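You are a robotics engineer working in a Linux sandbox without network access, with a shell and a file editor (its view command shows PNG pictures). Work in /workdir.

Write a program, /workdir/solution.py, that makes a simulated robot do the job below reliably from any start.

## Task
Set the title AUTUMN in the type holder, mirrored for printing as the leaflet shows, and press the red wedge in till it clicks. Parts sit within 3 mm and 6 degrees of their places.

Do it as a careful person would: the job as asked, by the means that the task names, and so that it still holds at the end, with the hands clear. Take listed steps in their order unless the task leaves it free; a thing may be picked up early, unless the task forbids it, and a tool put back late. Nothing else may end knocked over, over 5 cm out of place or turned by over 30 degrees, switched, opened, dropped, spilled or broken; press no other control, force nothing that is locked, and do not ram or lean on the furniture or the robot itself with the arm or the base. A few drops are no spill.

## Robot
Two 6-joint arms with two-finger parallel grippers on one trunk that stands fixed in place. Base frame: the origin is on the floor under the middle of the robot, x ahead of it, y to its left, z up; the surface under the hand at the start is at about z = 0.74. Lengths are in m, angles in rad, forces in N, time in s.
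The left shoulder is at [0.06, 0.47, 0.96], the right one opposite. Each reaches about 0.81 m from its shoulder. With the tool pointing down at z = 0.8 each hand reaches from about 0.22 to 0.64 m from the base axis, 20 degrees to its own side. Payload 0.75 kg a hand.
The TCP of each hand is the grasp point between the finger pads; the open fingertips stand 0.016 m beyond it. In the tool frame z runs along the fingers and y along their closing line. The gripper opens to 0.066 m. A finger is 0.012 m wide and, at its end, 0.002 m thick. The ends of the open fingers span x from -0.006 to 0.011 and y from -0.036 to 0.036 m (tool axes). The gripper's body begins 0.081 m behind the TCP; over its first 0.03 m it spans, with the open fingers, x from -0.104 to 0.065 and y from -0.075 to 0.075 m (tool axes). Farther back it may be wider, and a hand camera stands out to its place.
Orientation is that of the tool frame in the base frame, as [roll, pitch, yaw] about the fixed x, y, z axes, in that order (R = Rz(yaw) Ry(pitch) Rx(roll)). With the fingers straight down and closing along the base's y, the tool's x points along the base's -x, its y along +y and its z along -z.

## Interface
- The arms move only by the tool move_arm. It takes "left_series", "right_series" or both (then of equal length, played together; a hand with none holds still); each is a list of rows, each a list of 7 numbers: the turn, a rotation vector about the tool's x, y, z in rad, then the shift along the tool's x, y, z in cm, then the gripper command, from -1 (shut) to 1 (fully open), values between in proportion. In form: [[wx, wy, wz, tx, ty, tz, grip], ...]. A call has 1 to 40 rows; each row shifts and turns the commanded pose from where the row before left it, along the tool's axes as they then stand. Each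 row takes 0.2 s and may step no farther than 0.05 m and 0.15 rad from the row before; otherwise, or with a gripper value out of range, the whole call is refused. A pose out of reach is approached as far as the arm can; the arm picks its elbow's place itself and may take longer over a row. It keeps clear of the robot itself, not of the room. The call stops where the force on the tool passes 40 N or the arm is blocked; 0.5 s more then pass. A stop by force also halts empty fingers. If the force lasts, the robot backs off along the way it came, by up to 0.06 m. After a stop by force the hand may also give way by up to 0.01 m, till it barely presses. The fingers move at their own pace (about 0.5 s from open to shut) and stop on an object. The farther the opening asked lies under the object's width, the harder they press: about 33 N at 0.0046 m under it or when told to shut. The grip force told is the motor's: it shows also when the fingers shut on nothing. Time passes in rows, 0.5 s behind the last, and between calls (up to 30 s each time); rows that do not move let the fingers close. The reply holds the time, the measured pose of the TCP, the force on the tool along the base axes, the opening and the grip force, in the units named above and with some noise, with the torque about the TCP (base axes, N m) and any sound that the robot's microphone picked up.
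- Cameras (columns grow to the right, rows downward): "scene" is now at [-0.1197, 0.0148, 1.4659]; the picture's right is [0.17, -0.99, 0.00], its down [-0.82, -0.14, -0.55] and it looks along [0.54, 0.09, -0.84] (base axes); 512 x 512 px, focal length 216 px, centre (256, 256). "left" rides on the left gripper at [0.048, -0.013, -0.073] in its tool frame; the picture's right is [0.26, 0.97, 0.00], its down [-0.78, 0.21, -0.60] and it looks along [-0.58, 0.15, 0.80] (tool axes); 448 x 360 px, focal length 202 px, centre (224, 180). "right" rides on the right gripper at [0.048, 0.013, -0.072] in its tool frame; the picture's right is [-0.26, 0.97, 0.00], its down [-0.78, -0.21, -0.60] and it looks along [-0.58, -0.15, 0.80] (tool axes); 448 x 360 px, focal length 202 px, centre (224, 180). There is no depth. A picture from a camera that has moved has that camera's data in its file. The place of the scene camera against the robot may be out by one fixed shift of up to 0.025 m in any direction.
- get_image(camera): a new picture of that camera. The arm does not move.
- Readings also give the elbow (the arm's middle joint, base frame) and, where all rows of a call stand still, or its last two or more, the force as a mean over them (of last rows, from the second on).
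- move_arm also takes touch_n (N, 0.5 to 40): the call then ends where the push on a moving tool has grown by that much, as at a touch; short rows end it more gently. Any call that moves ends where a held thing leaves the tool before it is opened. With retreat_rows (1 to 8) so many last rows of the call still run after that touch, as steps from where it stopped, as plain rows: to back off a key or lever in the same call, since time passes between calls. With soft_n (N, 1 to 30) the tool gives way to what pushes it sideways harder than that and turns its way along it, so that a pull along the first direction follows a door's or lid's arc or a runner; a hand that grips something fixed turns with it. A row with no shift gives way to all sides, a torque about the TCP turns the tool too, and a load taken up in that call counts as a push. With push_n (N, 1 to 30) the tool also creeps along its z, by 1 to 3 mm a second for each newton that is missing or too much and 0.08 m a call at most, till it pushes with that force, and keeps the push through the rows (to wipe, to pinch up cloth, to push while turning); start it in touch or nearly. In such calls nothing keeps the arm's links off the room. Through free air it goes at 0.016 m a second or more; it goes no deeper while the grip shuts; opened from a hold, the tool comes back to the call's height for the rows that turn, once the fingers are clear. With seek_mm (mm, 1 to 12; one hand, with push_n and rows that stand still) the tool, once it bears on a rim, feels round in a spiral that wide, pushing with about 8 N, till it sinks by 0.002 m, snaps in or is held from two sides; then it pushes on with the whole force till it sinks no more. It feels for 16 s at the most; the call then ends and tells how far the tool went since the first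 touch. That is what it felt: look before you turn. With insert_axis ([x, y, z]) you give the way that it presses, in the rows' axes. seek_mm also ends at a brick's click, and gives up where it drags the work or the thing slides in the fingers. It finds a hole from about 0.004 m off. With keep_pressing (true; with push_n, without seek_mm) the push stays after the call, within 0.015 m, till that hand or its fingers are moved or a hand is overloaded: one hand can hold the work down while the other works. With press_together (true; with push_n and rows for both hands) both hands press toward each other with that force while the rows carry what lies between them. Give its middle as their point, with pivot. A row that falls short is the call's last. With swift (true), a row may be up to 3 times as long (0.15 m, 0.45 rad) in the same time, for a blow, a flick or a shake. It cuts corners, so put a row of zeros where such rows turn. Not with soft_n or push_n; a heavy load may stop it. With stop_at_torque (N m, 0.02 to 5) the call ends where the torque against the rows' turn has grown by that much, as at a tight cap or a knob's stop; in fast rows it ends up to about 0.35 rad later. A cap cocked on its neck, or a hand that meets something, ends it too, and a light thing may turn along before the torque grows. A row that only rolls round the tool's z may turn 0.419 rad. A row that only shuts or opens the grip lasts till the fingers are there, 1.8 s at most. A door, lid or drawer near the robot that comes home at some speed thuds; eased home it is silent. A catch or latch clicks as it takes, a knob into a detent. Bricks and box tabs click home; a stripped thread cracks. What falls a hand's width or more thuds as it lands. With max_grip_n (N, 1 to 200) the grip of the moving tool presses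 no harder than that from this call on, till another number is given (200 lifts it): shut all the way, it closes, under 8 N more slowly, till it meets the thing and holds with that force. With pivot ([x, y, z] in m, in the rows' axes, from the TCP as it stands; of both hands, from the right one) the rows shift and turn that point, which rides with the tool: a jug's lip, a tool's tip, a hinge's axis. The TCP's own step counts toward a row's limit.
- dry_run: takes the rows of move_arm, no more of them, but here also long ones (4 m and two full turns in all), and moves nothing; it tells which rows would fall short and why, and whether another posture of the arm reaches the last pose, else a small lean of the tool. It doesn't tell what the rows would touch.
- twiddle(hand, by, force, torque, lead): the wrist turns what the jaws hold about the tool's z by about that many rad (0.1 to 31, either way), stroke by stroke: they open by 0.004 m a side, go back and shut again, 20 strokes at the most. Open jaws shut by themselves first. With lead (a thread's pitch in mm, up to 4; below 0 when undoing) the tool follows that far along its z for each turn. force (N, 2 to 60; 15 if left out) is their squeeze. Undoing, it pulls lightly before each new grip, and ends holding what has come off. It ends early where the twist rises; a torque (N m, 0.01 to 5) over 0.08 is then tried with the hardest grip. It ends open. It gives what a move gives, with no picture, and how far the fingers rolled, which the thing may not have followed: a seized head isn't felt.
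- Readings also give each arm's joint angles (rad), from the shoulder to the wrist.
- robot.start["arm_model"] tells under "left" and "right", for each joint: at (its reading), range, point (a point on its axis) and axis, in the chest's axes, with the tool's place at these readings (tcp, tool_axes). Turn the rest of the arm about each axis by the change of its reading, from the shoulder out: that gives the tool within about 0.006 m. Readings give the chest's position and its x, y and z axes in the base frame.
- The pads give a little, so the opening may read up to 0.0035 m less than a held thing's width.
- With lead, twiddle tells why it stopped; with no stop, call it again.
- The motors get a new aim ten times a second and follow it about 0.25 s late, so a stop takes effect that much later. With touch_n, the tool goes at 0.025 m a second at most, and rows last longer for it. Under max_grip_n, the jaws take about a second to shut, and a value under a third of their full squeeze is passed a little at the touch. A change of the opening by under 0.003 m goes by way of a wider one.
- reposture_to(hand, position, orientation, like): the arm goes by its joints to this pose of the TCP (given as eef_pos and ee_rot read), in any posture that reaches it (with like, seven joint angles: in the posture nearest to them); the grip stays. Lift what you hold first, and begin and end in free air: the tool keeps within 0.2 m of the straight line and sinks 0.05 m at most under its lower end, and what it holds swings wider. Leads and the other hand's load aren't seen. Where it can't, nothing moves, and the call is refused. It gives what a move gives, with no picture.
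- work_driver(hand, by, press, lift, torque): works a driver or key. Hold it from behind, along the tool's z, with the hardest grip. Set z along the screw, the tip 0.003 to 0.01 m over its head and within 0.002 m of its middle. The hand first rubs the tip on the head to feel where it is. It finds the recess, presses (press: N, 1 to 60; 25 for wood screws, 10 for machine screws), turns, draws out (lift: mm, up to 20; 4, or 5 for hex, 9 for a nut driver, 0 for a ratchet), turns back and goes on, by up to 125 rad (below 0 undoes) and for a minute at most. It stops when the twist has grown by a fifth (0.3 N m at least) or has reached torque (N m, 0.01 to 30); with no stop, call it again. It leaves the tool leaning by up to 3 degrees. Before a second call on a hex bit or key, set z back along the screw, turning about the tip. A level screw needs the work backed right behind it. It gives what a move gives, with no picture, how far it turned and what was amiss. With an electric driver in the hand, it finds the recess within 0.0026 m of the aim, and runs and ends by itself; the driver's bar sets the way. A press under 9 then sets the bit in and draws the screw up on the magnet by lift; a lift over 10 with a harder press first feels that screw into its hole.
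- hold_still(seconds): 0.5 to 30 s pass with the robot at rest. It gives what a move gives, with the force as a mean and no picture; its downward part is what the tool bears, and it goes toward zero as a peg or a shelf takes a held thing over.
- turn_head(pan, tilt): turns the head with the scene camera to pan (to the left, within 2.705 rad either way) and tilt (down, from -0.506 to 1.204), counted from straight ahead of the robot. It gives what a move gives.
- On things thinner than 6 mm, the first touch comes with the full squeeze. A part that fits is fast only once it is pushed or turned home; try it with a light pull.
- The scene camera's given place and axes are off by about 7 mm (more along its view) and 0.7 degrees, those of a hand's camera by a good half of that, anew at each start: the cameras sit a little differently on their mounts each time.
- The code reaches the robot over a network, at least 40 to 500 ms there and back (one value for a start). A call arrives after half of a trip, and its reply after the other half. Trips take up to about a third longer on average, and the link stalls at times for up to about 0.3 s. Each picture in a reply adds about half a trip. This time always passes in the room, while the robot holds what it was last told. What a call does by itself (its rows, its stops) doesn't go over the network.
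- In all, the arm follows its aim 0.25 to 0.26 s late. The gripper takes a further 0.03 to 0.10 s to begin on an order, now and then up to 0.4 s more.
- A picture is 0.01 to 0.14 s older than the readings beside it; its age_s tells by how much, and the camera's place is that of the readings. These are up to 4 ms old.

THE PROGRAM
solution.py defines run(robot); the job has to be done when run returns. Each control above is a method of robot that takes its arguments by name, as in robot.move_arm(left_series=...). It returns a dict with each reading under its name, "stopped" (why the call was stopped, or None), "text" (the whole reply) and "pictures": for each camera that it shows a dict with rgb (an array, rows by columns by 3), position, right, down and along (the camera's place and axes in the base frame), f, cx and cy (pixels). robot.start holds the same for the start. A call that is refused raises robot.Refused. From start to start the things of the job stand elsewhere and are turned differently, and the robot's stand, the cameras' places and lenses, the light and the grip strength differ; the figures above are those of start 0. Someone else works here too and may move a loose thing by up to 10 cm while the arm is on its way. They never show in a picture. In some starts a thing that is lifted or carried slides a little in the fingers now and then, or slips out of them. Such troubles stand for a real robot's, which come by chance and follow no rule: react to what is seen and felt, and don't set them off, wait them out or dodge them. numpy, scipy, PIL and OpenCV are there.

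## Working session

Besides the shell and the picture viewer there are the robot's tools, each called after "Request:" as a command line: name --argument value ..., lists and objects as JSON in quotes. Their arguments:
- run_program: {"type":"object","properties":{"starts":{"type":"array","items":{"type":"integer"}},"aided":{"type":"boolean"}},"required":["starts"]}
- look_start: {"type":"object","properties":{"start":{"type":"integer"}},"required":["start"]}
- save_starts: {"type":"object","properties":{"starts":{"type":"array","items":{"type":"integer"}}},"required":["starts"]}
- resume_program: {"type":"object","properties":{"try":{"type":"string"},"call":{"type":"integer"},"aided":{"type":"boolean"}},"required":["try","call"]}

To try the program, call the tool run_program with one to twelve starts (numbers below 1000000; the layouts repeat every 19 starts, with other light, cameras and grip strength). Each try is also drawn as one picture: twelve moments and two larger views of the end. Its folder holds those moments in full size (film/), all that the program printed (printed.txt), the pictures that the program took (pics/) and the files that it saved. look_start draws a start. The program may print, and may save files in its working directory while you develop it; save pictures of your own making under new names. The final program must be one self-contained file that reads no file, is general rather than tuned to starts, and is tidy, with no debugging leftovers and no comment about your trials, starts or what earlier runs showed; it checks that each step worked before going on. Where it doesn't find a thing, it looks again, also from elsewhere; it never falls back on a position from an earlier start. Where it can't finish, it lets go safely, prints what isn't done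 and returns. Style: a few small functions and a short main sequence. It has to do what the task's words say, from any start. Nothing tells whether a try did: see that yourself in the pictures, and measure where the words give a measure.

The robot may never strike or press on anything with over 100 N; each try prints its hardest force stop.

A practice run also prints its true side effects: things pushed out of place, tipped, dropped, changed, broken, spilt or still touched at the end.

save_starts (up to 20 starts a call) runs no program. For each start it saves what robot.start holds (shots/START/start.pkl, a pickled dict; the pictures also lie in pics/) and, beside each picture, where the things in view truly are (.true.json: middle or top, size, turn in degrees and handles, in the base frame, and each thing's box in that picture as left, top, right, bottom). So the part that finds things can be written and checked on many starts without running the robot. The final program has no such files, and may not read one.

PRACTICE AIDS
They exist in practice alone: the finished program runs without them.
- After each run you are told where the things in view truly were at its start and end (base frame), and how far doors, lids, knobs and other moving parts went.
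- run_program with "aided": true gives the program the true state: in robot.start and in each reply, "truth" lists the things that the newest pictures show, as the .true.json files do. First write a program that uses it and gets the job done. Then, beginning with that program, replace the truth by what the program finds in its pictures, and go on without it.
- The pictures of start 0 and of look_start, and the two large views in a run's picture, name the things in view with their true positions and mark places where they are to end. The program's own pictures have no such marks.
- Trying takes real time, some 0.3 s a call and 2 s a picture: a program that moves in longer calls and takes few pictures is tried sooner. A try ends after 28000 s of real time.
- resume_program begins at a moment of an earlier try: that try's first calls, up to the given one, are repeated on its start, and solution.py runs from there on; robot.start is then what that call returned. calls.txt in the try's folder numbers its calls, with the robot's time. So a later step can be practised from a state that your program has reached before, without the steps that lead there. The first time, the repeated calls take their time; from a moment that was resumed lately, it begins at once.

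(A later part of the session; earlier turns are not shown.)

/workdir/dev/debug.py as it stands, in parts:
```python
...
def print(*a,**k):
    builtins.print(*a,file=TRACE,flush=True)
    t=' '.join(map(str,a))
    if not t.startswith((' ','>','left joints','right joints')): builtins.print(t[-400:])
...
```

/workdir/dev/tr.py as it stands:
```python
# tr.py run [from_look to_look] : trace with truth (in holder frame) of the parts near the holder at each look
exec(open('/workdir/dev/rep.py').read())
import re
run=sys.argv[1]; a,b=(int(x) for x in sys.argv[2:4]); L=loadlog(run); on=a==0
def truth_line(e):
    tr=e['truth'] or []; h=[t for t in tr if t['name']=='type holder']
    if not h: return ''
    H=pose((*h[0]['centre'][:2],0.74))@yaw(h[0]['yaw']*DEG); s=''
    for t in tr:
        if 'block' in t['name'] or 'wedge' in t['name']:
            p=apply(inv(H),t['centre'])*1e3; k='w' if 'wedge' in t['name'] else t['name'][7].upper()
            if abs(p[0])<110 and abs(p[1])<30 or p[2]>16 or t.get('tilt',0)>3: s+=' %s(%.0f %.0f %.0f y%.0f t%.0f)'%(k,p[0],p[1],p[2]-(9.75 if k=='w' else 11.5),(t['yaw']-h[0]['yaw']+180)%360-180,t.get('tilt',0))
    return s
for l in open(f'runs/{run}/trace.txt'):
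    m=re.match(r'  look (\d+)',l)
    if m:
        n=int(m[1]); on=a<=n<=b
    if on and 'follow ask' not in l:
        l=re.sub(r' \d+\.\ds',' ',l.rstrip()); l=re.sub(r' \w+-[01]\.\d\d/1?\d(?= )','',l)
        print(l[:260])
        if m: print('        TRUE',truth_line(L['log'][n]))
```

```bash
cd /workdir; awk '/  look 84 /{on=1} on' runs/027_start655802/trace.txt | grep -v 'follow ask' | grep -v '^    settle' | cut -c1-190 | head -150
```

```text
  look 84 call 420 l 0.6s W-1.00/15 N+1.00/69 V+0.97/62 M+0.96/81 U+1.00/37 wedge+0.88/29 holder+0.94/77 jump [-0.3 -0.1 -0.3 -0.1 -0.0 0.0] | held in holder [-74.6 3.6 24.2 -0.2 -0.1 -0.0] 
  SETBACK in set_part : the wedge doesn't go between the rails
Setback: the wedge doesn't go between the rails.
> recover call 420 
> survey call 421 
  look 85 call 423 l 0.3s wedge+1.00/28 W+0.97/87 jump [0.0 -0.0 -0.6 -0.1 -0.1 -0.1]
  look 86 call 425 l 0.7s wedge+0.95/27 W+0.91/93 V+0.97/39 holder+0.92/56 jump [-0.1 0.2 -0.7 -0.3 0.2 -0.2]
  look 87 call 427 l 0.6s N+0.84/73 M+0.90/64 U+0.80/54 U+0.91/42 T+0.86/46 A+0.73/54 wedge+0.95/28 V+1.00/55 holder+0.89/165 jump [0.6 -2.4 -1.1 -0.1 0.1 0.3]
  look 88 call 430 r 0.6s N+0.83/33 M+0.78/62 U+0.75/52 U+0.69/50 T+0.76/42 A+0.86/48 W+1.00/81 holder+0.83/91 jump [-0.2 -0.2 -0.5 -0.1 0.1 -0.1]
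  look 89 call 432 r 0.9s N+0.88/62 M+0.86/61 U+0.91/47 U+0.86/41 T+0.81/42 A+0.76/63 W+1.00/81 V+1.00/24 holder+0.86/120 jump [0.5 -0.5 0.1 0.1 -0.3 -0.0]
  look 90 call 434 r 0.4s N+0.92/50 M+0.83/72 U+0.95/42 U+0.88/45 T+0.81/46 A+0.86/55 V+1.00/62 holder+0.95/149 jump [-0.2 1.0 0.3 0.1 -0.1 -0.1]
Setback: no hand reaches the place of the wedge.
> recover call 434 
> put_down call 435  wedge
> carry call 435  wedge [0.35  0.125 0.776]
  look 91 call 438 l 0.4s wedge+1.00/24 jump [0.0 0.0 -0.0 -0.0 0.0 -0.0]
> survey call 444 
  look 92 call 446 l 0.2s V+0.98/62 W+1.00/44 jump [0.0 0.1 -0.8 -0.3 -0.1 -0.4]
  look 93 call 448 l 0.5s A-0.60/4 V+1.00/62 W+0.96/39 holder+1.00/26 jump [-0.5 -1.5 -1.6 -0.2 0.4 -0.2]
  look 94 call 450 l 0.3s N+0.84/73 M+0.90/74 U+1.00/35 holder+0.79/106 jump [-2.4 -5.3 0.2 -0.4 0.1 -0.2]
  look 95 call 453 r 0.4s V+1.00/41 W+1.00/81 jump [0.3 -0.2 -0.3 -0.0 0.1 -0.0]
  look 96 call 455 r 0.3s A+0.95/31 V+0.98/62 W+0.89/84 holder+0.93/61 jump [-0.6 -0.5 0.2 -0.0 -0.3 -0.4]
  look 97 call 457 r 0.3s N+0.96/62 M+0.94/74 U+1.00/44 U+0.96/43 T+0.93/50 A+0.77/65 holder+0.95/158 jump [0.4 0.9 -0.3 0.0 -0.1 0.1]
> check_row call 457 
> look_at call 457   
  look 98 call 459 r 0.9s M+0.84/31 U+1.00/54 U+1.00/59 T+1.00/52 A+0.75/58 V+1.00/62 W+0.95/49 holder+0.93/104 jump [-4.0 2.3 -0.7 -0.8 -0.0 0.1]
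> look_at call 459   
  look 99 call 463 l 0.6s N+0.94/76 M+0.98/84 U+0.96/55 U+0.86/55 T+0.83/51 A+0.83/43 V+0.93/62 W+0.94/51 holder+0.90/168 jump [7.0 7.2 4.5 0.7 -1.0 -0.4]
  row True A[70.8 -0.1 14.7 -1.3 0.5 -0.3] U[47.0 0.5 14.5 -0.3 -0.9 0.1] T[24.8 0.3 14.7 -0.3 0.3 0.3] U[2.6 0.7 15.0 0.3 -0.8 0.2] M[-24.2 0.9 14.7 0.4 -0.1 0.1] N[-53.6 -0.7 16.6 -2.2 -1.
> search call 463  wedge
> look_at call 463   
  look 100 call 466 l 0.3s  jump [0.0 0.0 0.0 0.0 0.0 0.0]
> find_stray call 466   wedge 
  strays look 100 wedge 4
> look_at call 466  
  look 101 call 468 l 0.1s  jump [-0.0 -0.0 0.0 0.0 0.0 0.0]
  strays look 101 wedge 4
> look_at call 468  
  look 102 call 470 l 0.1s  jump [0.0 0.0 0.0 0.0 0.0 0.0]
  strays look 102 wedge 4
> look_at call 470  
  look 103 call 473 l 0.1s V+0.86/45 jump [3.0 -0.1 0.9 0.3 0.2 -0.8]
  strays look 103 wedge 4
> look_at call 473  
  look 104 call 475 l 0.7s V-0.45/16 W+0.76/64 holder-0.89/10 jump [0.6 -0.4 0.2 0.1 0.2 -0.0]
  strays look 104 wedge 4
  way up 11.1 at [0.36  0.112 0.74 ] up [-0. -0.  1.] z [0. 0. 1.]
> look_at call 475  
  look 105 call 477 l 0.2s V+0.97/46 wedge+0.70/33 jump [-0.0 0.1 -0.5 -0.1 0.1 -0.2]
> plan call 477  wedge 
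> pick call 477  wedge left lean -40 open 46
  look 106 call 480 l 0.3s V+0.95/62 wedge+1.00/35 holder-1.00/12 jump [4.0 -3.6 -0.9 0.4 -0.2 -0.1]
  look 107 call 484 l 0.1s V-1.00/12 wedge+0.97/35 jump [0.3 -0.9 0.6 0.0 -0.2 0.0]
> set_part call 488  wedge 
> carry call 488  wedge [0.557 0.017 0.793]
  look 108 call 491 l 0.5s N+0.96/54 U+0.93/14 A+0.88/27 V+0.97/62 W+0.86/93 wedge+0.93/36 holder+0.84/118 jump [2.6 1.7 -0.3 0.4 -0.4 0.4] | held in holder [-76.0 3.9 53.2 0.6 -1.0 -0.8] in
> set_part call 491  wedge 
  look 109 call 496 l 0.5s N+0.79/22 U+0.73/21 U+0.80/29 T+0.88/19 A+0.78/32 V+0.93/62 W+0.94/90 wedge+0.95/36 holder+0.79/113 jump [0.5 0.4 0.1 0.2 -0.2 0.1] | held in holder [-75.6 0.2 41.
  look 110 call 501 l 0.7s N-0.16/9 M+0.71/56 U+0.75/37 U+0.61/26 T+0.65/23 A+0.70/31 V+0.92/62 W+0.91/73 wedge+0.94/35 holder+0.75/87 jump [0.4 0.2 0.2 0.0 0.1 -0.1] | held in holder [-75.5
  look 111 call 510 l 0.8s N-0.18/25 M+0.80/49 U+0.72/36 U+0.93/15 T+0.78/23 A-0.57/31 V+0.92/62 W+0.90/73 wedge+0.94/35 holder+0.76/86 jump [0.1 0.2 -0.2 -0.0 -0.3 0.0] | held in holder [-7
  look 112 call 514 l 0.7s N+0.62/28 M+0.75/59 U+0.81/37 U+0.70/28 T+0.87/23 A+0.64/31 V+0.90/62 W+0.93/54 wedge+0.89/35 holder+0.71/89 jump [0.5 0.2 0.4 0.1 0.3 -0.2] | held in holder [-77.
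  look 113 call 519 l 0.6s N+0.75/27 M+0.82/43 U+0.65/31 U+0.85/14 T+0.84/19 A+0.79/29 V+0.92/59 W+0.93/57 wedge+0.94/30 holder+0.75/81 jump [0.2 0.2 -0.1 0.1 -0.1 -0.1] | held in holder [-7
  look 114 call 526 l 0.5s N+0.84/20 M+0.68/52 U+0.71/37 U+0.93/15 T+0.79/24 A+0.65/32 V+0.93/62 W+0.90/72 wedge+0.94/31 holder+0.75/90 jump [0.2 0.4 -0.3 -0.1 -0.2 0.1] | held in holder [-7
  look 115 call 535 l 0.5s N+0.67/23 M+0.79/53 U+0.84/34 U+1.00/14 T+0.87/22 A+0.74/31 V+0.92/61 W+0.89/70 wedge+1.00/31 holder+0.74/88 jump [0.3 0.1 0.1 0.1 0.1 -0.1] | held in holder [-75.
  look 116 call 542 l 0.6s N+0.85/26 M+0.83/57 U+0.81/37 U+0.93/14 T+0.84/19 A-0.59/32 V+0.93/62 W+0.94/64 wedge+0.94/34 holder+0.75/91 jump [0.3 0.3 0.2 -0.1 -0.3 -0.0] | held in holder [-7
  look 117 call 544 l 0.7s N+0.92/19 M+0.71/50 U+0.72/35 U+0.93/15 T+0.87/23 A-0.47/32 V+0.90/62 W+0.91/68 wedge+1.00/34 holder+0.71/90 jump [0.0 -0.1 -0.1 0.0 -0.1 0.0] | held in holder [-7
  look 118 call 551 l 0.7s N+0.89/26 M+0.78/53 U+0.71/37 U+0.93/15 T+0.71/24 A+0.67/32 V+0.91/62 W+0.90/70 wedge+1.00/33 holder+0.78/109 jump [0.2 0.3 0.2 0.1 0.1 -0.0] | held in holder [-76
  look 119 call 559 l 0.8s N+0.70/22 M+0.69/59 U+0.75/34 U+0.93/14 T+0.75/24 A+0.67/32 V+0.92/61 W+0.88/68 wedge+1.00/31 holder+0.72/87 jump [0.3 0.1 -0.2 0.0 -0.0 -0.0] | held in holder [-7
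  look 120 call 563 l 0.5s N+0.84/18 M+0.76/51 U+0.66/36 U+0.93/15 T+0.79/24 A+0.67/32 V+0.93/62 W+0.88/70 wedge+1.00/31 holder+0.72/92 jump [0.1 0.1 0.1 0.0 -0.0 -0.1] | held in holder [-76
  look 121 call 568 l 0.5s N+0.65/18 M+0.67/51 U+0.87/31 U+0.78/18 T+0.79/23 A+0.77/31 V+0.92/59 W+0.92/59 wedge+1.00/30 holder+0.73/83 jump [-0.0 0.0 0.1 0.1 0.1 -0.1] | held in holder [-75
  look 122 call 575 l 0.5s N+0.66/25 M+0.67/52 U+0.69/33 U+1.00/14 T+0.83/23 A+0.65/32 V+0.93/62 W+0.88/60 wedge+1.00/30 holder+0.71/89 jump [0.2 0.2 -0.2 -0.0 -0.1 0.1] | held in holder [-7
  look 123 call 577 l 0.6s N+0.67/27 M+0.75/50 U+0.70/33 U-1.00/12 T+0.75/24 A-0.52/33 V+0.93/59 W+0.91/60 wedge+1.00/30 holder+0.71/88 jump [0.0 0.0 0.0 0.0 -0.0 -0.1] | held in holder [-75
  SETBACK in set_part : the wedge doesn't go between the rails
Setback: the wedge doesn't go between the rails.
> recover call 577 
> survey call 578 
  look 124 call 581 l 0.2s wedge+0.94/36 W+0.96/93 jump [0.2 -0.1 -0.7 -0.2 -0.1 -0.2]
  look 125 call 583 l 0.3s wedge+0.94/36 W+0.96/91 V+1.00/62 jump [-0.4 -0.2 -0.8 -0.1 -0.1 -0.1]
  look 126 call 585 l 0.6s N-0.34/74 M+0.81/70 U+0.80/53 U+0.94/33 T+0.87/48 wedge+0.94/36 V-1.00/13 holder+0.82/130 jump [-0.6 -3.0 -0.5 -0.2 0.1 -0.1]
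  look 127 call 588 r 0.4s U+0.75/50 T+0.95/32 A+0.86/64 W-1.00/16 holder+0.87/66 jump [-1.5 0.8 -0.8 -0.0 0.4 -0.0]
  look 128 call 590 r 0.8s U+0.86/39 U+0.95/40 T+0.81/45 A+0.85/64 W+0.97/82 V+1.00/49 holder+0.91/77 jump [0.3 -0.6 -0.2 0.0 -0.3 -0.1]
  look 129 call 592 r 0.9s N-0.32/63 M+0.94/66 U+1.00/22 U+0.96/44 T+0.91/39 A+0.84/57 V+1.00/35 holder+0.98/147 jump [-0.1 0.9 -0.0 0.1 0.0 0.0]
Setback: no hand reaches the place of the wedge.
> recover call 592 
> put_down call 593  wedge
> carry call 593  wedge [0.35  0.125 0.776]
  look 130 call 597 l 0.4s wedge+0.98/36 V+0.90/62 holder+1.00/32 jump [-0.8 -2.7 0.1 0.4 -0.6 -0.3]
> survey call 603 
  look 131 call 605 l 0.8s N-0.42/73 M+0.74/31 W-1.00/16 holder+0.96/83 jump [-0.3 -0.2 -0.4 0.0 -0.0 0.1]
  look 132 call 607 l 0.7s N-0.39/60 M+0.77/50 W+0.93/93 V-1.00/18 holder+0.95/86 jump [-0.2 0.0 -0.5 -0.1 0.2 -0.1]
  look 133 call 609 l 0.6s N-0.59/57 M+0.90/64 U+0.80/52 U+0.90/41 T+0.92/43 A+0.78/54 V+1.00/60 holder+0.94/166 jump [0.7 -2.0 -1.0 -0.0 0.3 0.1]
  look 134 call 612 r 0.7s N-0.35/48 M+0.71/67 U+0.81/52 U+0.79/43 T+0.76/42 A+0.84/47 W+0.98/81 holder+0.80/94 jump [-0.4 0.0 -0.2 0.0 0.1 0.0]
  look 135 call 614 r 1.1s N-0.39/62 M+0.89/68 U+0.90/50 U+0.95/40 T+0.82/43 A+0.88/62 W+0.97/81 V+1.00/23 holder+0.90/117 jump [0.3 -0.3 0.3 0.0 -0.1 -0.0]
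  look 136 call 616 r 0.5s N-0.48/33 M+0.94/70 U+0.95/41 U+0.81/46 T+0.90/39 A+0.79/54 V+0.96/62 holder+0.97/146 jump [0.1 0.3 -0.1 -0.0 0.0 -0.0]
> check_row call 616 
> look_at call 616   
  look 137 call 618 r 1.1s M+0.92/34 U+1.00/50 U+1.00/57 T+1.00/53 A+0.83/65 W+1.00/54 V+1.00/62 holder+0.94/100 jump [-3.6 1.4 0.4 -0.7 -0.1 0.0]
> look_at call 618   
  look 138 call 622 l 0.7s N-0.33/74 M+0.93/74 U+0.90/21 W+0.95/33 V-1.00/9 holder+0.97/87 jump [5.6 2.3 3.3 0.3 -0.8 -0.5]
> look_at call 622   
  look 139 call 624 l 1.0s N-0.39/86 M+0.91/58 U-1.00/10 W+1.00/21 V+0.97/42 holder+0.90/114 jump [-0.6 0.3 1.1 -0.2 -0.4 0.1]
> press_down call 624  N
> poke call 624  [-54.025  45.   ] [-54.025  37.   ]
  look 140 call 627 l 0.4s N-0.41/82 M+0.90/36 U-1.00/8 U+0.85/25 T+0.90/23 A+0.75/34 V+1.00/57 holder+0.90/84 jump [-1.3 0.7 -0.1 -0.3 -0.4 -0.3]
  row False A[70.5 -0.5 14.9 -1.9 1.2 0.0] U[46.6 0.7 13.6 0.8 0.5 0.2] T[24.8 0.2 14.2 -0.7 0.2 0.2] U[2.8 0.1 15.1 -0.6 -0.5 0.3] M[-23.9 1.0 14.8 0.6 -0.5 -0.2] N[-54.0 -0.5 16.0 -1.1 4.3
> check_row call 641 
> look_at call 641   
  look 141 call 643 l 1.0s N-0.26/60 M+0.97/81 U+0.77/55 U+1.00/47 T+0.93/51 A+0.78/54 W+0.72/62 V+1.00/62 holder+0.91/152 jump [0.2 0.4 0.9 0.1 -0.4 -0.1]
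> look_at call 643   
  look 142 call 646 l 1.0s N-0.32/81 M+0.93/73 U+1.00/33 T-1.00/8 W+1.00/37 V+1.00/24 holder+0.95/121 jump [-0.1 -0.2 0.5 -0.0 -0.1 0.1]
> look_at call 646   
  look 143 call 648 l 0.7s N-0.44/74 M+0.93/75 U+0.94/26 W+1.00/44 V-1.00/13 holder+0.91/92 jump [0.3 -0.5 0.6 0.3 -0.1 -0.2]
> press_down call 648  N
> poke call 648  [-54.025  45.   ] [-54.025  37.   ]
  look 144 call 651 l 0.4s N-0.50/83 M+0.83/37 U+0.92/26 T+1.00/20 A+0.78/33 V+1.00/55 holder+0.90/81 jump [-0.8 -0.0 -0.0 -0.2 -0.2 -0.2]
  row False A[70.3 -0.5 14.8 -1.9 0.4 -0.7] U[46.8 0.6 13.7 0.5 -0.5 0.1] T[24.9 0.0 14.3 -1.0 -0.5 0.1] U[2.4 -0.2 15.1 -1.2 -1.0 -0.5] M[-24.2 0.6 14.9 -0.7 -0.1 -0.4] N[-54.0 -0.5 16.0 -1
> check_row call 668 
> look_at call 668   
  look 145 call 670 l 0.9s N-0.24/49 M+0.96/83 U+0.88/65 U+1.00/53 T+0.93/51 A+0.78/54 W+0.72/60 V+1.00/62 holder+0.90/152 jump [0.0 0.4 0.5 0.1 -0.3 -0.1]
> look_at call 670   
  look 146 call 673 l 1.0s N-0.23/86 M+0.87/64 U+0.94/29 T-1.00/8 W+1.00/43 V+0.94/25 holder+0.95/122 jump [0.0 -0.1 0.1 -0.1 -0.2 0.1]
> look_at call 673   
  look 147 call 675 l 0.7s N-0.40/74 M+0.93/76 U+1.00/26 W+0.96/40 V-1.00/14 holder+0.88/89 jump [0.2 -0.7 0.3 0.1 -0.1 -0.1]
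> press_down call 675  N
> poke call 675  [-54.025  45.   ] [-54.025  37.   ]
  look 148 call 677 l 0.5s N-0.16/73 M+0.72/71 U+0.91/50 U+0.76/26 T+0.67/42 holder+0.81/51 jump [4.2 -0.3 -0.2 -0.2 0.3 0.2]
!! call 689 ['stops so far: 1', 'stopped in row 3 (left hand): the arm was blocked (hand on something outside); the commanded pose is now the measured one']
  SETBACK in poke : the left arm was stopped: stopped in row 3 (left hand): the arm was blocked (hand on something outside); the commanded pose is now the measured one
  SETBACK in press_down : the left arm was stopped: stopped in row 3 (left hand): the arm was blocked (hand on something outside); the commanded pose is now the measured one
  SETBACK in check_row : the left arm was stopped: stopped in row 3 (left hand): the arm was blocked (hand on something outside); the commanded pose is now the measured one
Setback: the left arm was stopped: stopped in row 3 (left hand): the arm was blocked (hand on something outside); the commanded pose is now the measured one.
> recover call 689 
!! call 690 ['stops so far: 1']
> survey call 690 
!! call 691 ['stops so far: 1']
!! call 693 ['stops so far: 1']
!! call 695 ['stops so far: 1']
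!! call 697 ['stops so far: 1']
!! call 698 ['stops so far: 1']
!! call 700 ['stops so far: 1']
!! call 702 ['stops so far: 1']
  look 149 call 692 l 0.3s V+1.00/62 W+0.96/58 jump [-0.1 0.1 -0.7 -0.3 -0.2 -0.2]
  look 150 call 694 l 0.4s A-0.58/7 V+1.00/62 W+0.94/45 holder+1.00/31 jump [-0.8 -1.2 -1.3 -0.2 0.2 0.1]
  look 151 call 696 l 0.5s N-0.40/83 M+0.89/69 U+1.00/35 holder+0.80/106 jump [0.2 -2.2 -1.3 -0.1 -0.4 -0.1]
  look 152 call 699 r 0.6s V+1.00/43 W+0.98/79 jump [0.4 -0.1 -0.6 0.0 0.1 -0.0]
  look 153 call 701 r 0.5s A+0.94/32 V+0.98/62 W+0.88/81 holder+0.96/61 jump [-0.4 -1.0 0.1 -0.1 -0.4 -0.6]
  look 154 call 703 r 0.5s N-0.55/28 M+0.95/64 U+0.96/41 U+0.96/44 T+0.84/50 A+0.83/57 holder+0.86/158 jump [0.2 1.0 0.1 0.1 0.0 0.2]
> check_row call 703 
> look_at call 703   
!! call 704 ['stops so far: 1']
```

```bash
cd /workdir; cat runs/026_start655802/printed.txt | cut -c1-200 | head -40; python3 - <<'E'
import glob,re,collections
# looks per set_part (enter attempts) in dev runs
C=collections.Counter()
for f in sorted(glob.glob('/workdir/runs/02[1-5]*/trace.txt')):
    cur=None
    for l in open(f):
        if l.startswith('>'):
            if cur and cur[1]>=2: 
                C[(cur[0]=='wedge',(cur[1]-1)//2)]+=1
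                if cur[1]>3: print(f.split('/')[-2],cur)
            cur=[l.split()[4],0] if l.startswith('> set_part') else None
        elif l.startswith('  look') and cur: cur[1]+=1
print(sorted(C.items()))
E
```

```text
Setback: the fingers don't get round the wedge.
Setback: the wedge doesn't go between the rails.
Setback: no hand reaches the place of the wedge.
Setback: the wedge doesn't go between the rails.
Setback: the wedge doesn't go between the rails.
Setback: the wedge doesn't go between the rails.
Setback: the wedge doesn't go between the rails.
Setback: the wedge isn't to be seen.
Not done: still to be set: wedge; the wedge isn't pressed in.
021_start1022 ['A', 5]
021_start3 ['M', 5]
021_start3 ['wedge', 15]
021_start3 ['wedge', 15]
021_start380001 ['wedge', 15]
021_start380001 ['wedge', 15]
022_start2002 ['M', 5]
022_start2003 ['T', 5]
022_start2003 ['wedge', 5]
022_start2006 ['N', 7]
022_start2006 ['wedge', 7]
022_start2007 ['N', 7]
022_start4025 ['N', 5]
023_start2011 ['wedge', 7]
023_start2012 ['T', 5]
023_start2012 ['wedge', 5]
023_start2013 ['U', 5]
023_start2014 ['A', 5]
023_start2015 ['wedge', 5]
024_start2010 ['wedge', 5]
024_start2018 ['U', 5]
024_start2018 ['U', 7]
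024_start2018 ['N', 5]
025_start2019 ['wedge', 7]
025_start2020 ['U', 5]
025_start2021 ['N', 5]
025_start2022 ['A', 5]
025_start2024 ['U', 5]
025_start2025 ['wedge', 5]
025_start2028 ['wedge', 5]
[((False, 1), 193), ((False, 2), 14), ((False, 3), 3), ((True, 1), 20), ((True, 2), 6), ((True, 3), 3), ((True, 7), 4)]
```

```bash
cd /workdir; python3 dev/tr.py 027_start655802 106 126 | grep -v '^  look' | cut -c1-200 | sed 's/A(.*M(/M(/' ; python3 dev/tr.py 027_start655802 108 123 | grep '^  look' | sed 's/.*| held/held/'; python3 dev/tr.py 027_start655802 137 148 | grep TRUE | sed 's/A(.*M(/M(/'
```

```text
        TRUE  M(-24 0 15 y1 t0) N(-53 0 15 y2 t0)
    settle 1  from [-0.0 -5.3 11.8 -0.4 -0.9 0.4] to [-0.9 -0.3 1.1 0.0 -0.1 -0.2] F [ 0.3 -1.2  2.5]
    settle 2  from [-0.9 -0.3 21.1 0.0 -0.1 -0.2] to [0.4 -0.9 -0.1 -0.9 -0.2 -0.4] F [-0.6 -0.5  2.9]
        TRUE  M(-24 0 15 y1 t0) N(-53 0 15 y2 t0)
    settle 3  from [0.6 -1.9 -0.8 -0.9 -0.4 -0.4] to [0.3 0.3 -0.3 0.4 -0.2 0.3] F [-2.6  4.6  3.1]
> set_part call 488  wedge
> carry call 488  wedge [0.557 0.017 0.793]
        TRUE  M(-24 0 15 y1 t0) N(-53 0 15 y2 t0) w(-75 4 52 y-2 t0)
> set_part call 491  wedge
    settle 4  from [-0.5 3.9 11.2 0.6 -1.0 -0.8] to [0.3 -0.1 -0.4 0.1 0.3 -0.2] F [ 4.9 -4.   0. ]
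        TRUE  M(-24 0 15 y1 t0) N(-53 0 15 y2 t0) w(-75 -0 41 y-1 t1)
    settle 4  from [-0.1 0.2 14.1 -0.1 -0.2 -0.6] to [0.4 0.6 -0.4 -0.6 -0.6 0.2] F [ 3.1 -0.8  3.1]
        TRUE  M(-24 0 15 y0 t0) N(-53 0 15 y0 t2) w(-74 -0 26 y0 t1)
    settle 6 FAIL from [0.0 0.7 1.3 -0.7 -0.7 0.3] to [0.1 0.4 0.6 -0.2 -1.0 0.0] F [13.3 -7.4  5.9]
    settle 2 FAIL from [0.1 0.4 6.6 -0.2 -1.0 0.0] to [0.5 1.5 6.4 -0.3 -1.0 -0.3] F [ 1.5  2.4 14.4]
        TRUE  M(-24 0 15 y0 t0) N(-53 1 15 y-1 t4) w(-74 1 25 y-1 t1)
    settle 3  from [0.4 1.9 -1.3 -0.4 -1.5 -0.3] to [-1.1 0.2 -0.9 0.0 0.7 0.1] F [-4.7  2.7  5.2]
        TRUE  M(-24 0 15 y0 t1) N(-53 0 15 y0 t2) w(-75 -0 25 y0 t2)
    settle 1  from [-1.6 0.3 0.4 -0.2 1.2 0.1] to [-1.2 0.4 0.3 -0.2 0.6 -0.0] F [ 5.8 -1.5  4. ]
    settle 3 FAIL from [-1.2 0.4 6.3 -0.2 0.6 -0.0] to [0.4 2.2 5.0 0.9 -1.6 0.3] F [-6.3  8.4 18.6]
        TRUE  M(-23 0 15 y-1 t1) N(-52 1 16 y-1 t6) w(-74 1 24 y0 t1)
    settle 6 FAIL from [0.1 2.8 -3.0 0.8 -1.7 0.3] to [-1.1 0.1 -1.9 -1.2 -0.3 -0.2] F [-4.6  6.9  7.4]
        TRUE  M(-23 0 15 y0 t0) N(-52 0 15 y0 t2) w(-75 -0 25 y-1 t1)
    settle 6 FAIL from [-1.6 0.3 0.2 -1.2 -0.4 -0.3] to [-1.0 0.7 0.3 -0.7 -0.1 -0.1] F [6.3 1.6 8.5]
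    settle 2 FAIL from [-1.0 0.7 6.3 -0.7 -0.1 -0.1] to [0.0 1.8 5.6 -0.3 -1.4 0.3] F [-6.7 10.7 19.3]
        TRUE  M(-24 0 15 y-1 t1) N(-52 0 15 y-1 t3) w(-74 1 24 y0 t1)
    settle 6  from [-0.2 1.1 -2.7 -0.5 -1.2 0.2] to [-0.8 -0.6 -1.7 -1.0 0.7 -0.2] F [-10.3  12.9   9.7]
        TRUE  M(-24 0 15 y-1 t0) N(-52 0 15 y-1 t1) w(-75 -0 25 y-1 t2)
    settle 0  from [-0.8 -0.4 0.0 -0.9 0.4 -0.1] to [-0.8 -0.4 0.0 -0.9 0.4 -0.1] F [-10.3  12.9   9.7]
    settle 1 FAIL from [-0.8 -0.4 6.0 -0.9 0.4 -0.1] to [-0.1 0.7 5.2 -0.6 -0.6 0.0] F [ 6.   5.2 14.6]
        TRUE  M(-23 0 15 y-2 t0) N(-52 0 15 y-2 t2) w(-74 1 24 y-1 t1)
    settle 6 FAIL from [-0.2 0.1 -2.7 -0.6 -0.7 -0.1] to [-0.5 -0.6 -1.7 -1.1 0.3 -0.2] F [-11.6  13.5   5.9]
        TRUE  M(-23 0 15 y-1 t0) N(-52 0 15 y-1 t2) w(-75 -0 25 y-1 t2)
    settle 6 FAIL from [-0.6 -0.3 -0.0 -1.2 0.5 -0.6] to [0.1 0.1 -0.0 -1.2 0.8 -0.3] F [-7.5 12.4  7.7]
    settle 1 FAIL from [0.1 0.1 6.0 -1.2 0.8 -0.3] to [0.6 0.4 5.5 -0.7 0.2 -0.1] F [-3.7 10.4 13.2]
        TRUE  M(-23 0 15 y-2 t0) N(-52 0 15 y-2 t3) w(-74 1 24 y0 t1)
    settle 3  from [0.1 2.0 -2.5 -0.8 0.1 0.0] to [-1.0 0.4 -1.6 -0.8 -0.1 0.1] F [11.1  0.7  1.8]
        TRUE  M(-23 0 15 y0 t0) N(-52 -1 15 y0 t0) w(-75 -1 25 y0 t1)
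    settle 1  from [-1.0 0.4 0.2 -0.9 -0.0 0.2] to [-1.0 -0.1 -0.1 -0.8 -0.1 -0.1] F [8.9 1.4 2.2]
    settle 3 FAIL from [-1.0 -0.1 5.9 -0.8 -0.1 -0.1] to [0.3 2.1 4.8 0.8 -1.3 0.1] F [-9.  14.7 16.1]
        TRUE  M(-23 0 15 y-2 t1) N(-52 0 15 y-2 t2) w(-74 -0 24 y0 t1)
    settle 6 FAIL from [0.4 -0.2 -3.2 0.7 -1.2 0.2] to [0.1 -0.6 -2.3 -0.2 0.7 -0.1] F [8.3 2.8 9.9]
        TRUE  M(-23 0 15 y-2 t0) N(-52 0 15 y-2 t2) w(-74 1 24 y-1 t1)
    settle 0  from [-0.2 -0.3 -0.3 -0.2 0.5 -0.2] to [-0.2 -0.3 -0.3 -0.2 0.5 -0.2] F [8.3 2.8 9.9]
    settle 1 FAIL from [-0.2 -0.3 5.7 -0.2 0.5 -0.2] to [0.2 0.1 5.3 0.2 -0.1 0.1] F [ 5.6  6.  12.7]
        TRUE  M(-23 0 15 y-2 t1) N(-52 0 15 y-2 t3) w(-74 1 24 y0 t1)
  SETBACK in set_part : the wedge doesn't go between the rails
Setback: the wedge doesn't go between the rails.
> recover call 577
> survey call 578
        TRUE  M(-25 0 15 y0 t0) N(-52 2 21 y89 t90) w(-157 -279 166 y101 t44)
        TRUE  M(-25 0 15 y0 t0) N(-52 2 21 y89 t90) w(-173 -195 159 y84 t34)
        TRUE  M(-25 0 15 y0 t0) N(-52 2 21 y89 t90) w(-172 -150 160 y99 t19)
held in holder [-76.0 3.9 53.2 0.6 -1.0 -0.8] in hand [-0.7 -0.5 -0.5 -0.2 -0.1 -0.1]
held in holder [-75.6 0.2 41.4 -0.1 -0.2 -0.6] in hand [-0.5 -0.6 -0.7 -0.2 -0.3 -0.0]
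held in holder [-75.5 0.7 26.6 -0.7 -0.7 0.3] in hand [-0.5 -0.7 -0.8 -0.1 -0.5 0.0]
held in holder [-75.1 1.5 26.0 -0.4 -1.5 -0.3] in hand [-0.4 -0.7 -1.0 -0.0 -0.7 0.0]
held in holder [-77.1 -0.1 25.7 -0.2 1.2 0.1] in hand [-0.3 -0.7 -1.1 -0.0 -0.5 0.0]
held in holder [-75.4 2.0 24.3 0.8 -1.7 0.3] in hand [-0.3 -0.8 -1.1 0.0 -0.5 0.1]
held in holder [-77.0 -0.5 25.5 -1.2 -0.4 -0.3] in hand [-0.1 -0.8 -1.3 0.1 -0.3 0.1]
held in holder [-75.6 1.1 24.6 -0.5 -1.2 0.2] in hand [-0.1 -0.8 -1.3 0.1 -0.2 0.1]
held in holder [-76.3 -0.4 25.3 -0.9 0.4 -0.1] in hand [-0.1 -0.8 -1.4 0.1 -0.2 0.2]
held in holder [-75.7 0.6 24.6 -0.6 -0.7 -0.1] in hand [-0.1 -0.8 -1.4 0.1 -0.2 0.2]
held in holder [-76.1 0.2 25.3 -1.2 0.5 -0.6] in hand [-0.0 -0.8 -1.4 0.1 -0.1 0.2]
held in holder [-75.4 0.8 24.8 -0.8 0.1 0.0] in hand [-0.0 -0.8 -1.4 0.1 -0.2 0.3]
held in holder [-76.5 -0.8 25.5 -0.9 -0.0 0.2] in hand [0.0 -0.8 -1.4 0.1 -0.0 0.3]
held in holder [-75.1 0.8 24.1 0.7 -1.2 0.2] in hand [-0.0 -0.8 -1.5 0.1 -0.0 0.4]
held in holder [-75.7 0.7 25.0 -0.2 0.5 -0.2] in hand [-0.0 -0.8 -1.5 0.1 -0.1 0.4]
held in holder [-75.3 1.0 24.6 0.1 -0.1 0.2] in hand [-0.0 -0.8 -1.5 0.1 -0.2 0.4]
        TRUE  M(-25 0 15 y0 t0) N(-52 2 21 y89 t90)
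        TRUE  M(-25 0 15 y0 t0) N(-52 2 21 y89 t90)
        TRUE  M(-25 0 15 y0 t0) N(-52 2 21 y89 t90)
        TRUE  M(-25 0 15 y0 t0) N(-52 2 21 y89 t90)
        TRUE  M(-25 0 15 y0 t0) N(-52 3 21 y89 t90)
        TRUE  M(-25 0 15 y0 t0) N(-52 3 21 y89 t90)
        TRUE  M(-25 0 15 y0 t0) N(-52 3 21 y89 t90)
        TRUE  M(-25 0 15 y0 t0) N(-52 3 21 y89 t90)
        TRUE  M(-25 1 15 y0 t0) N(-52 5 22 y90 t90)
        TRUE  M(-25 1 15 y0 t0) N(-52 5 22 y90 t90)
        TRUE  M(-25 1 15 y0 t0) N(-52 5 22 y90 t90)
        TRUE  M(-24 0 15 y0 t0) N(-48 10 39 y120 t175)
```

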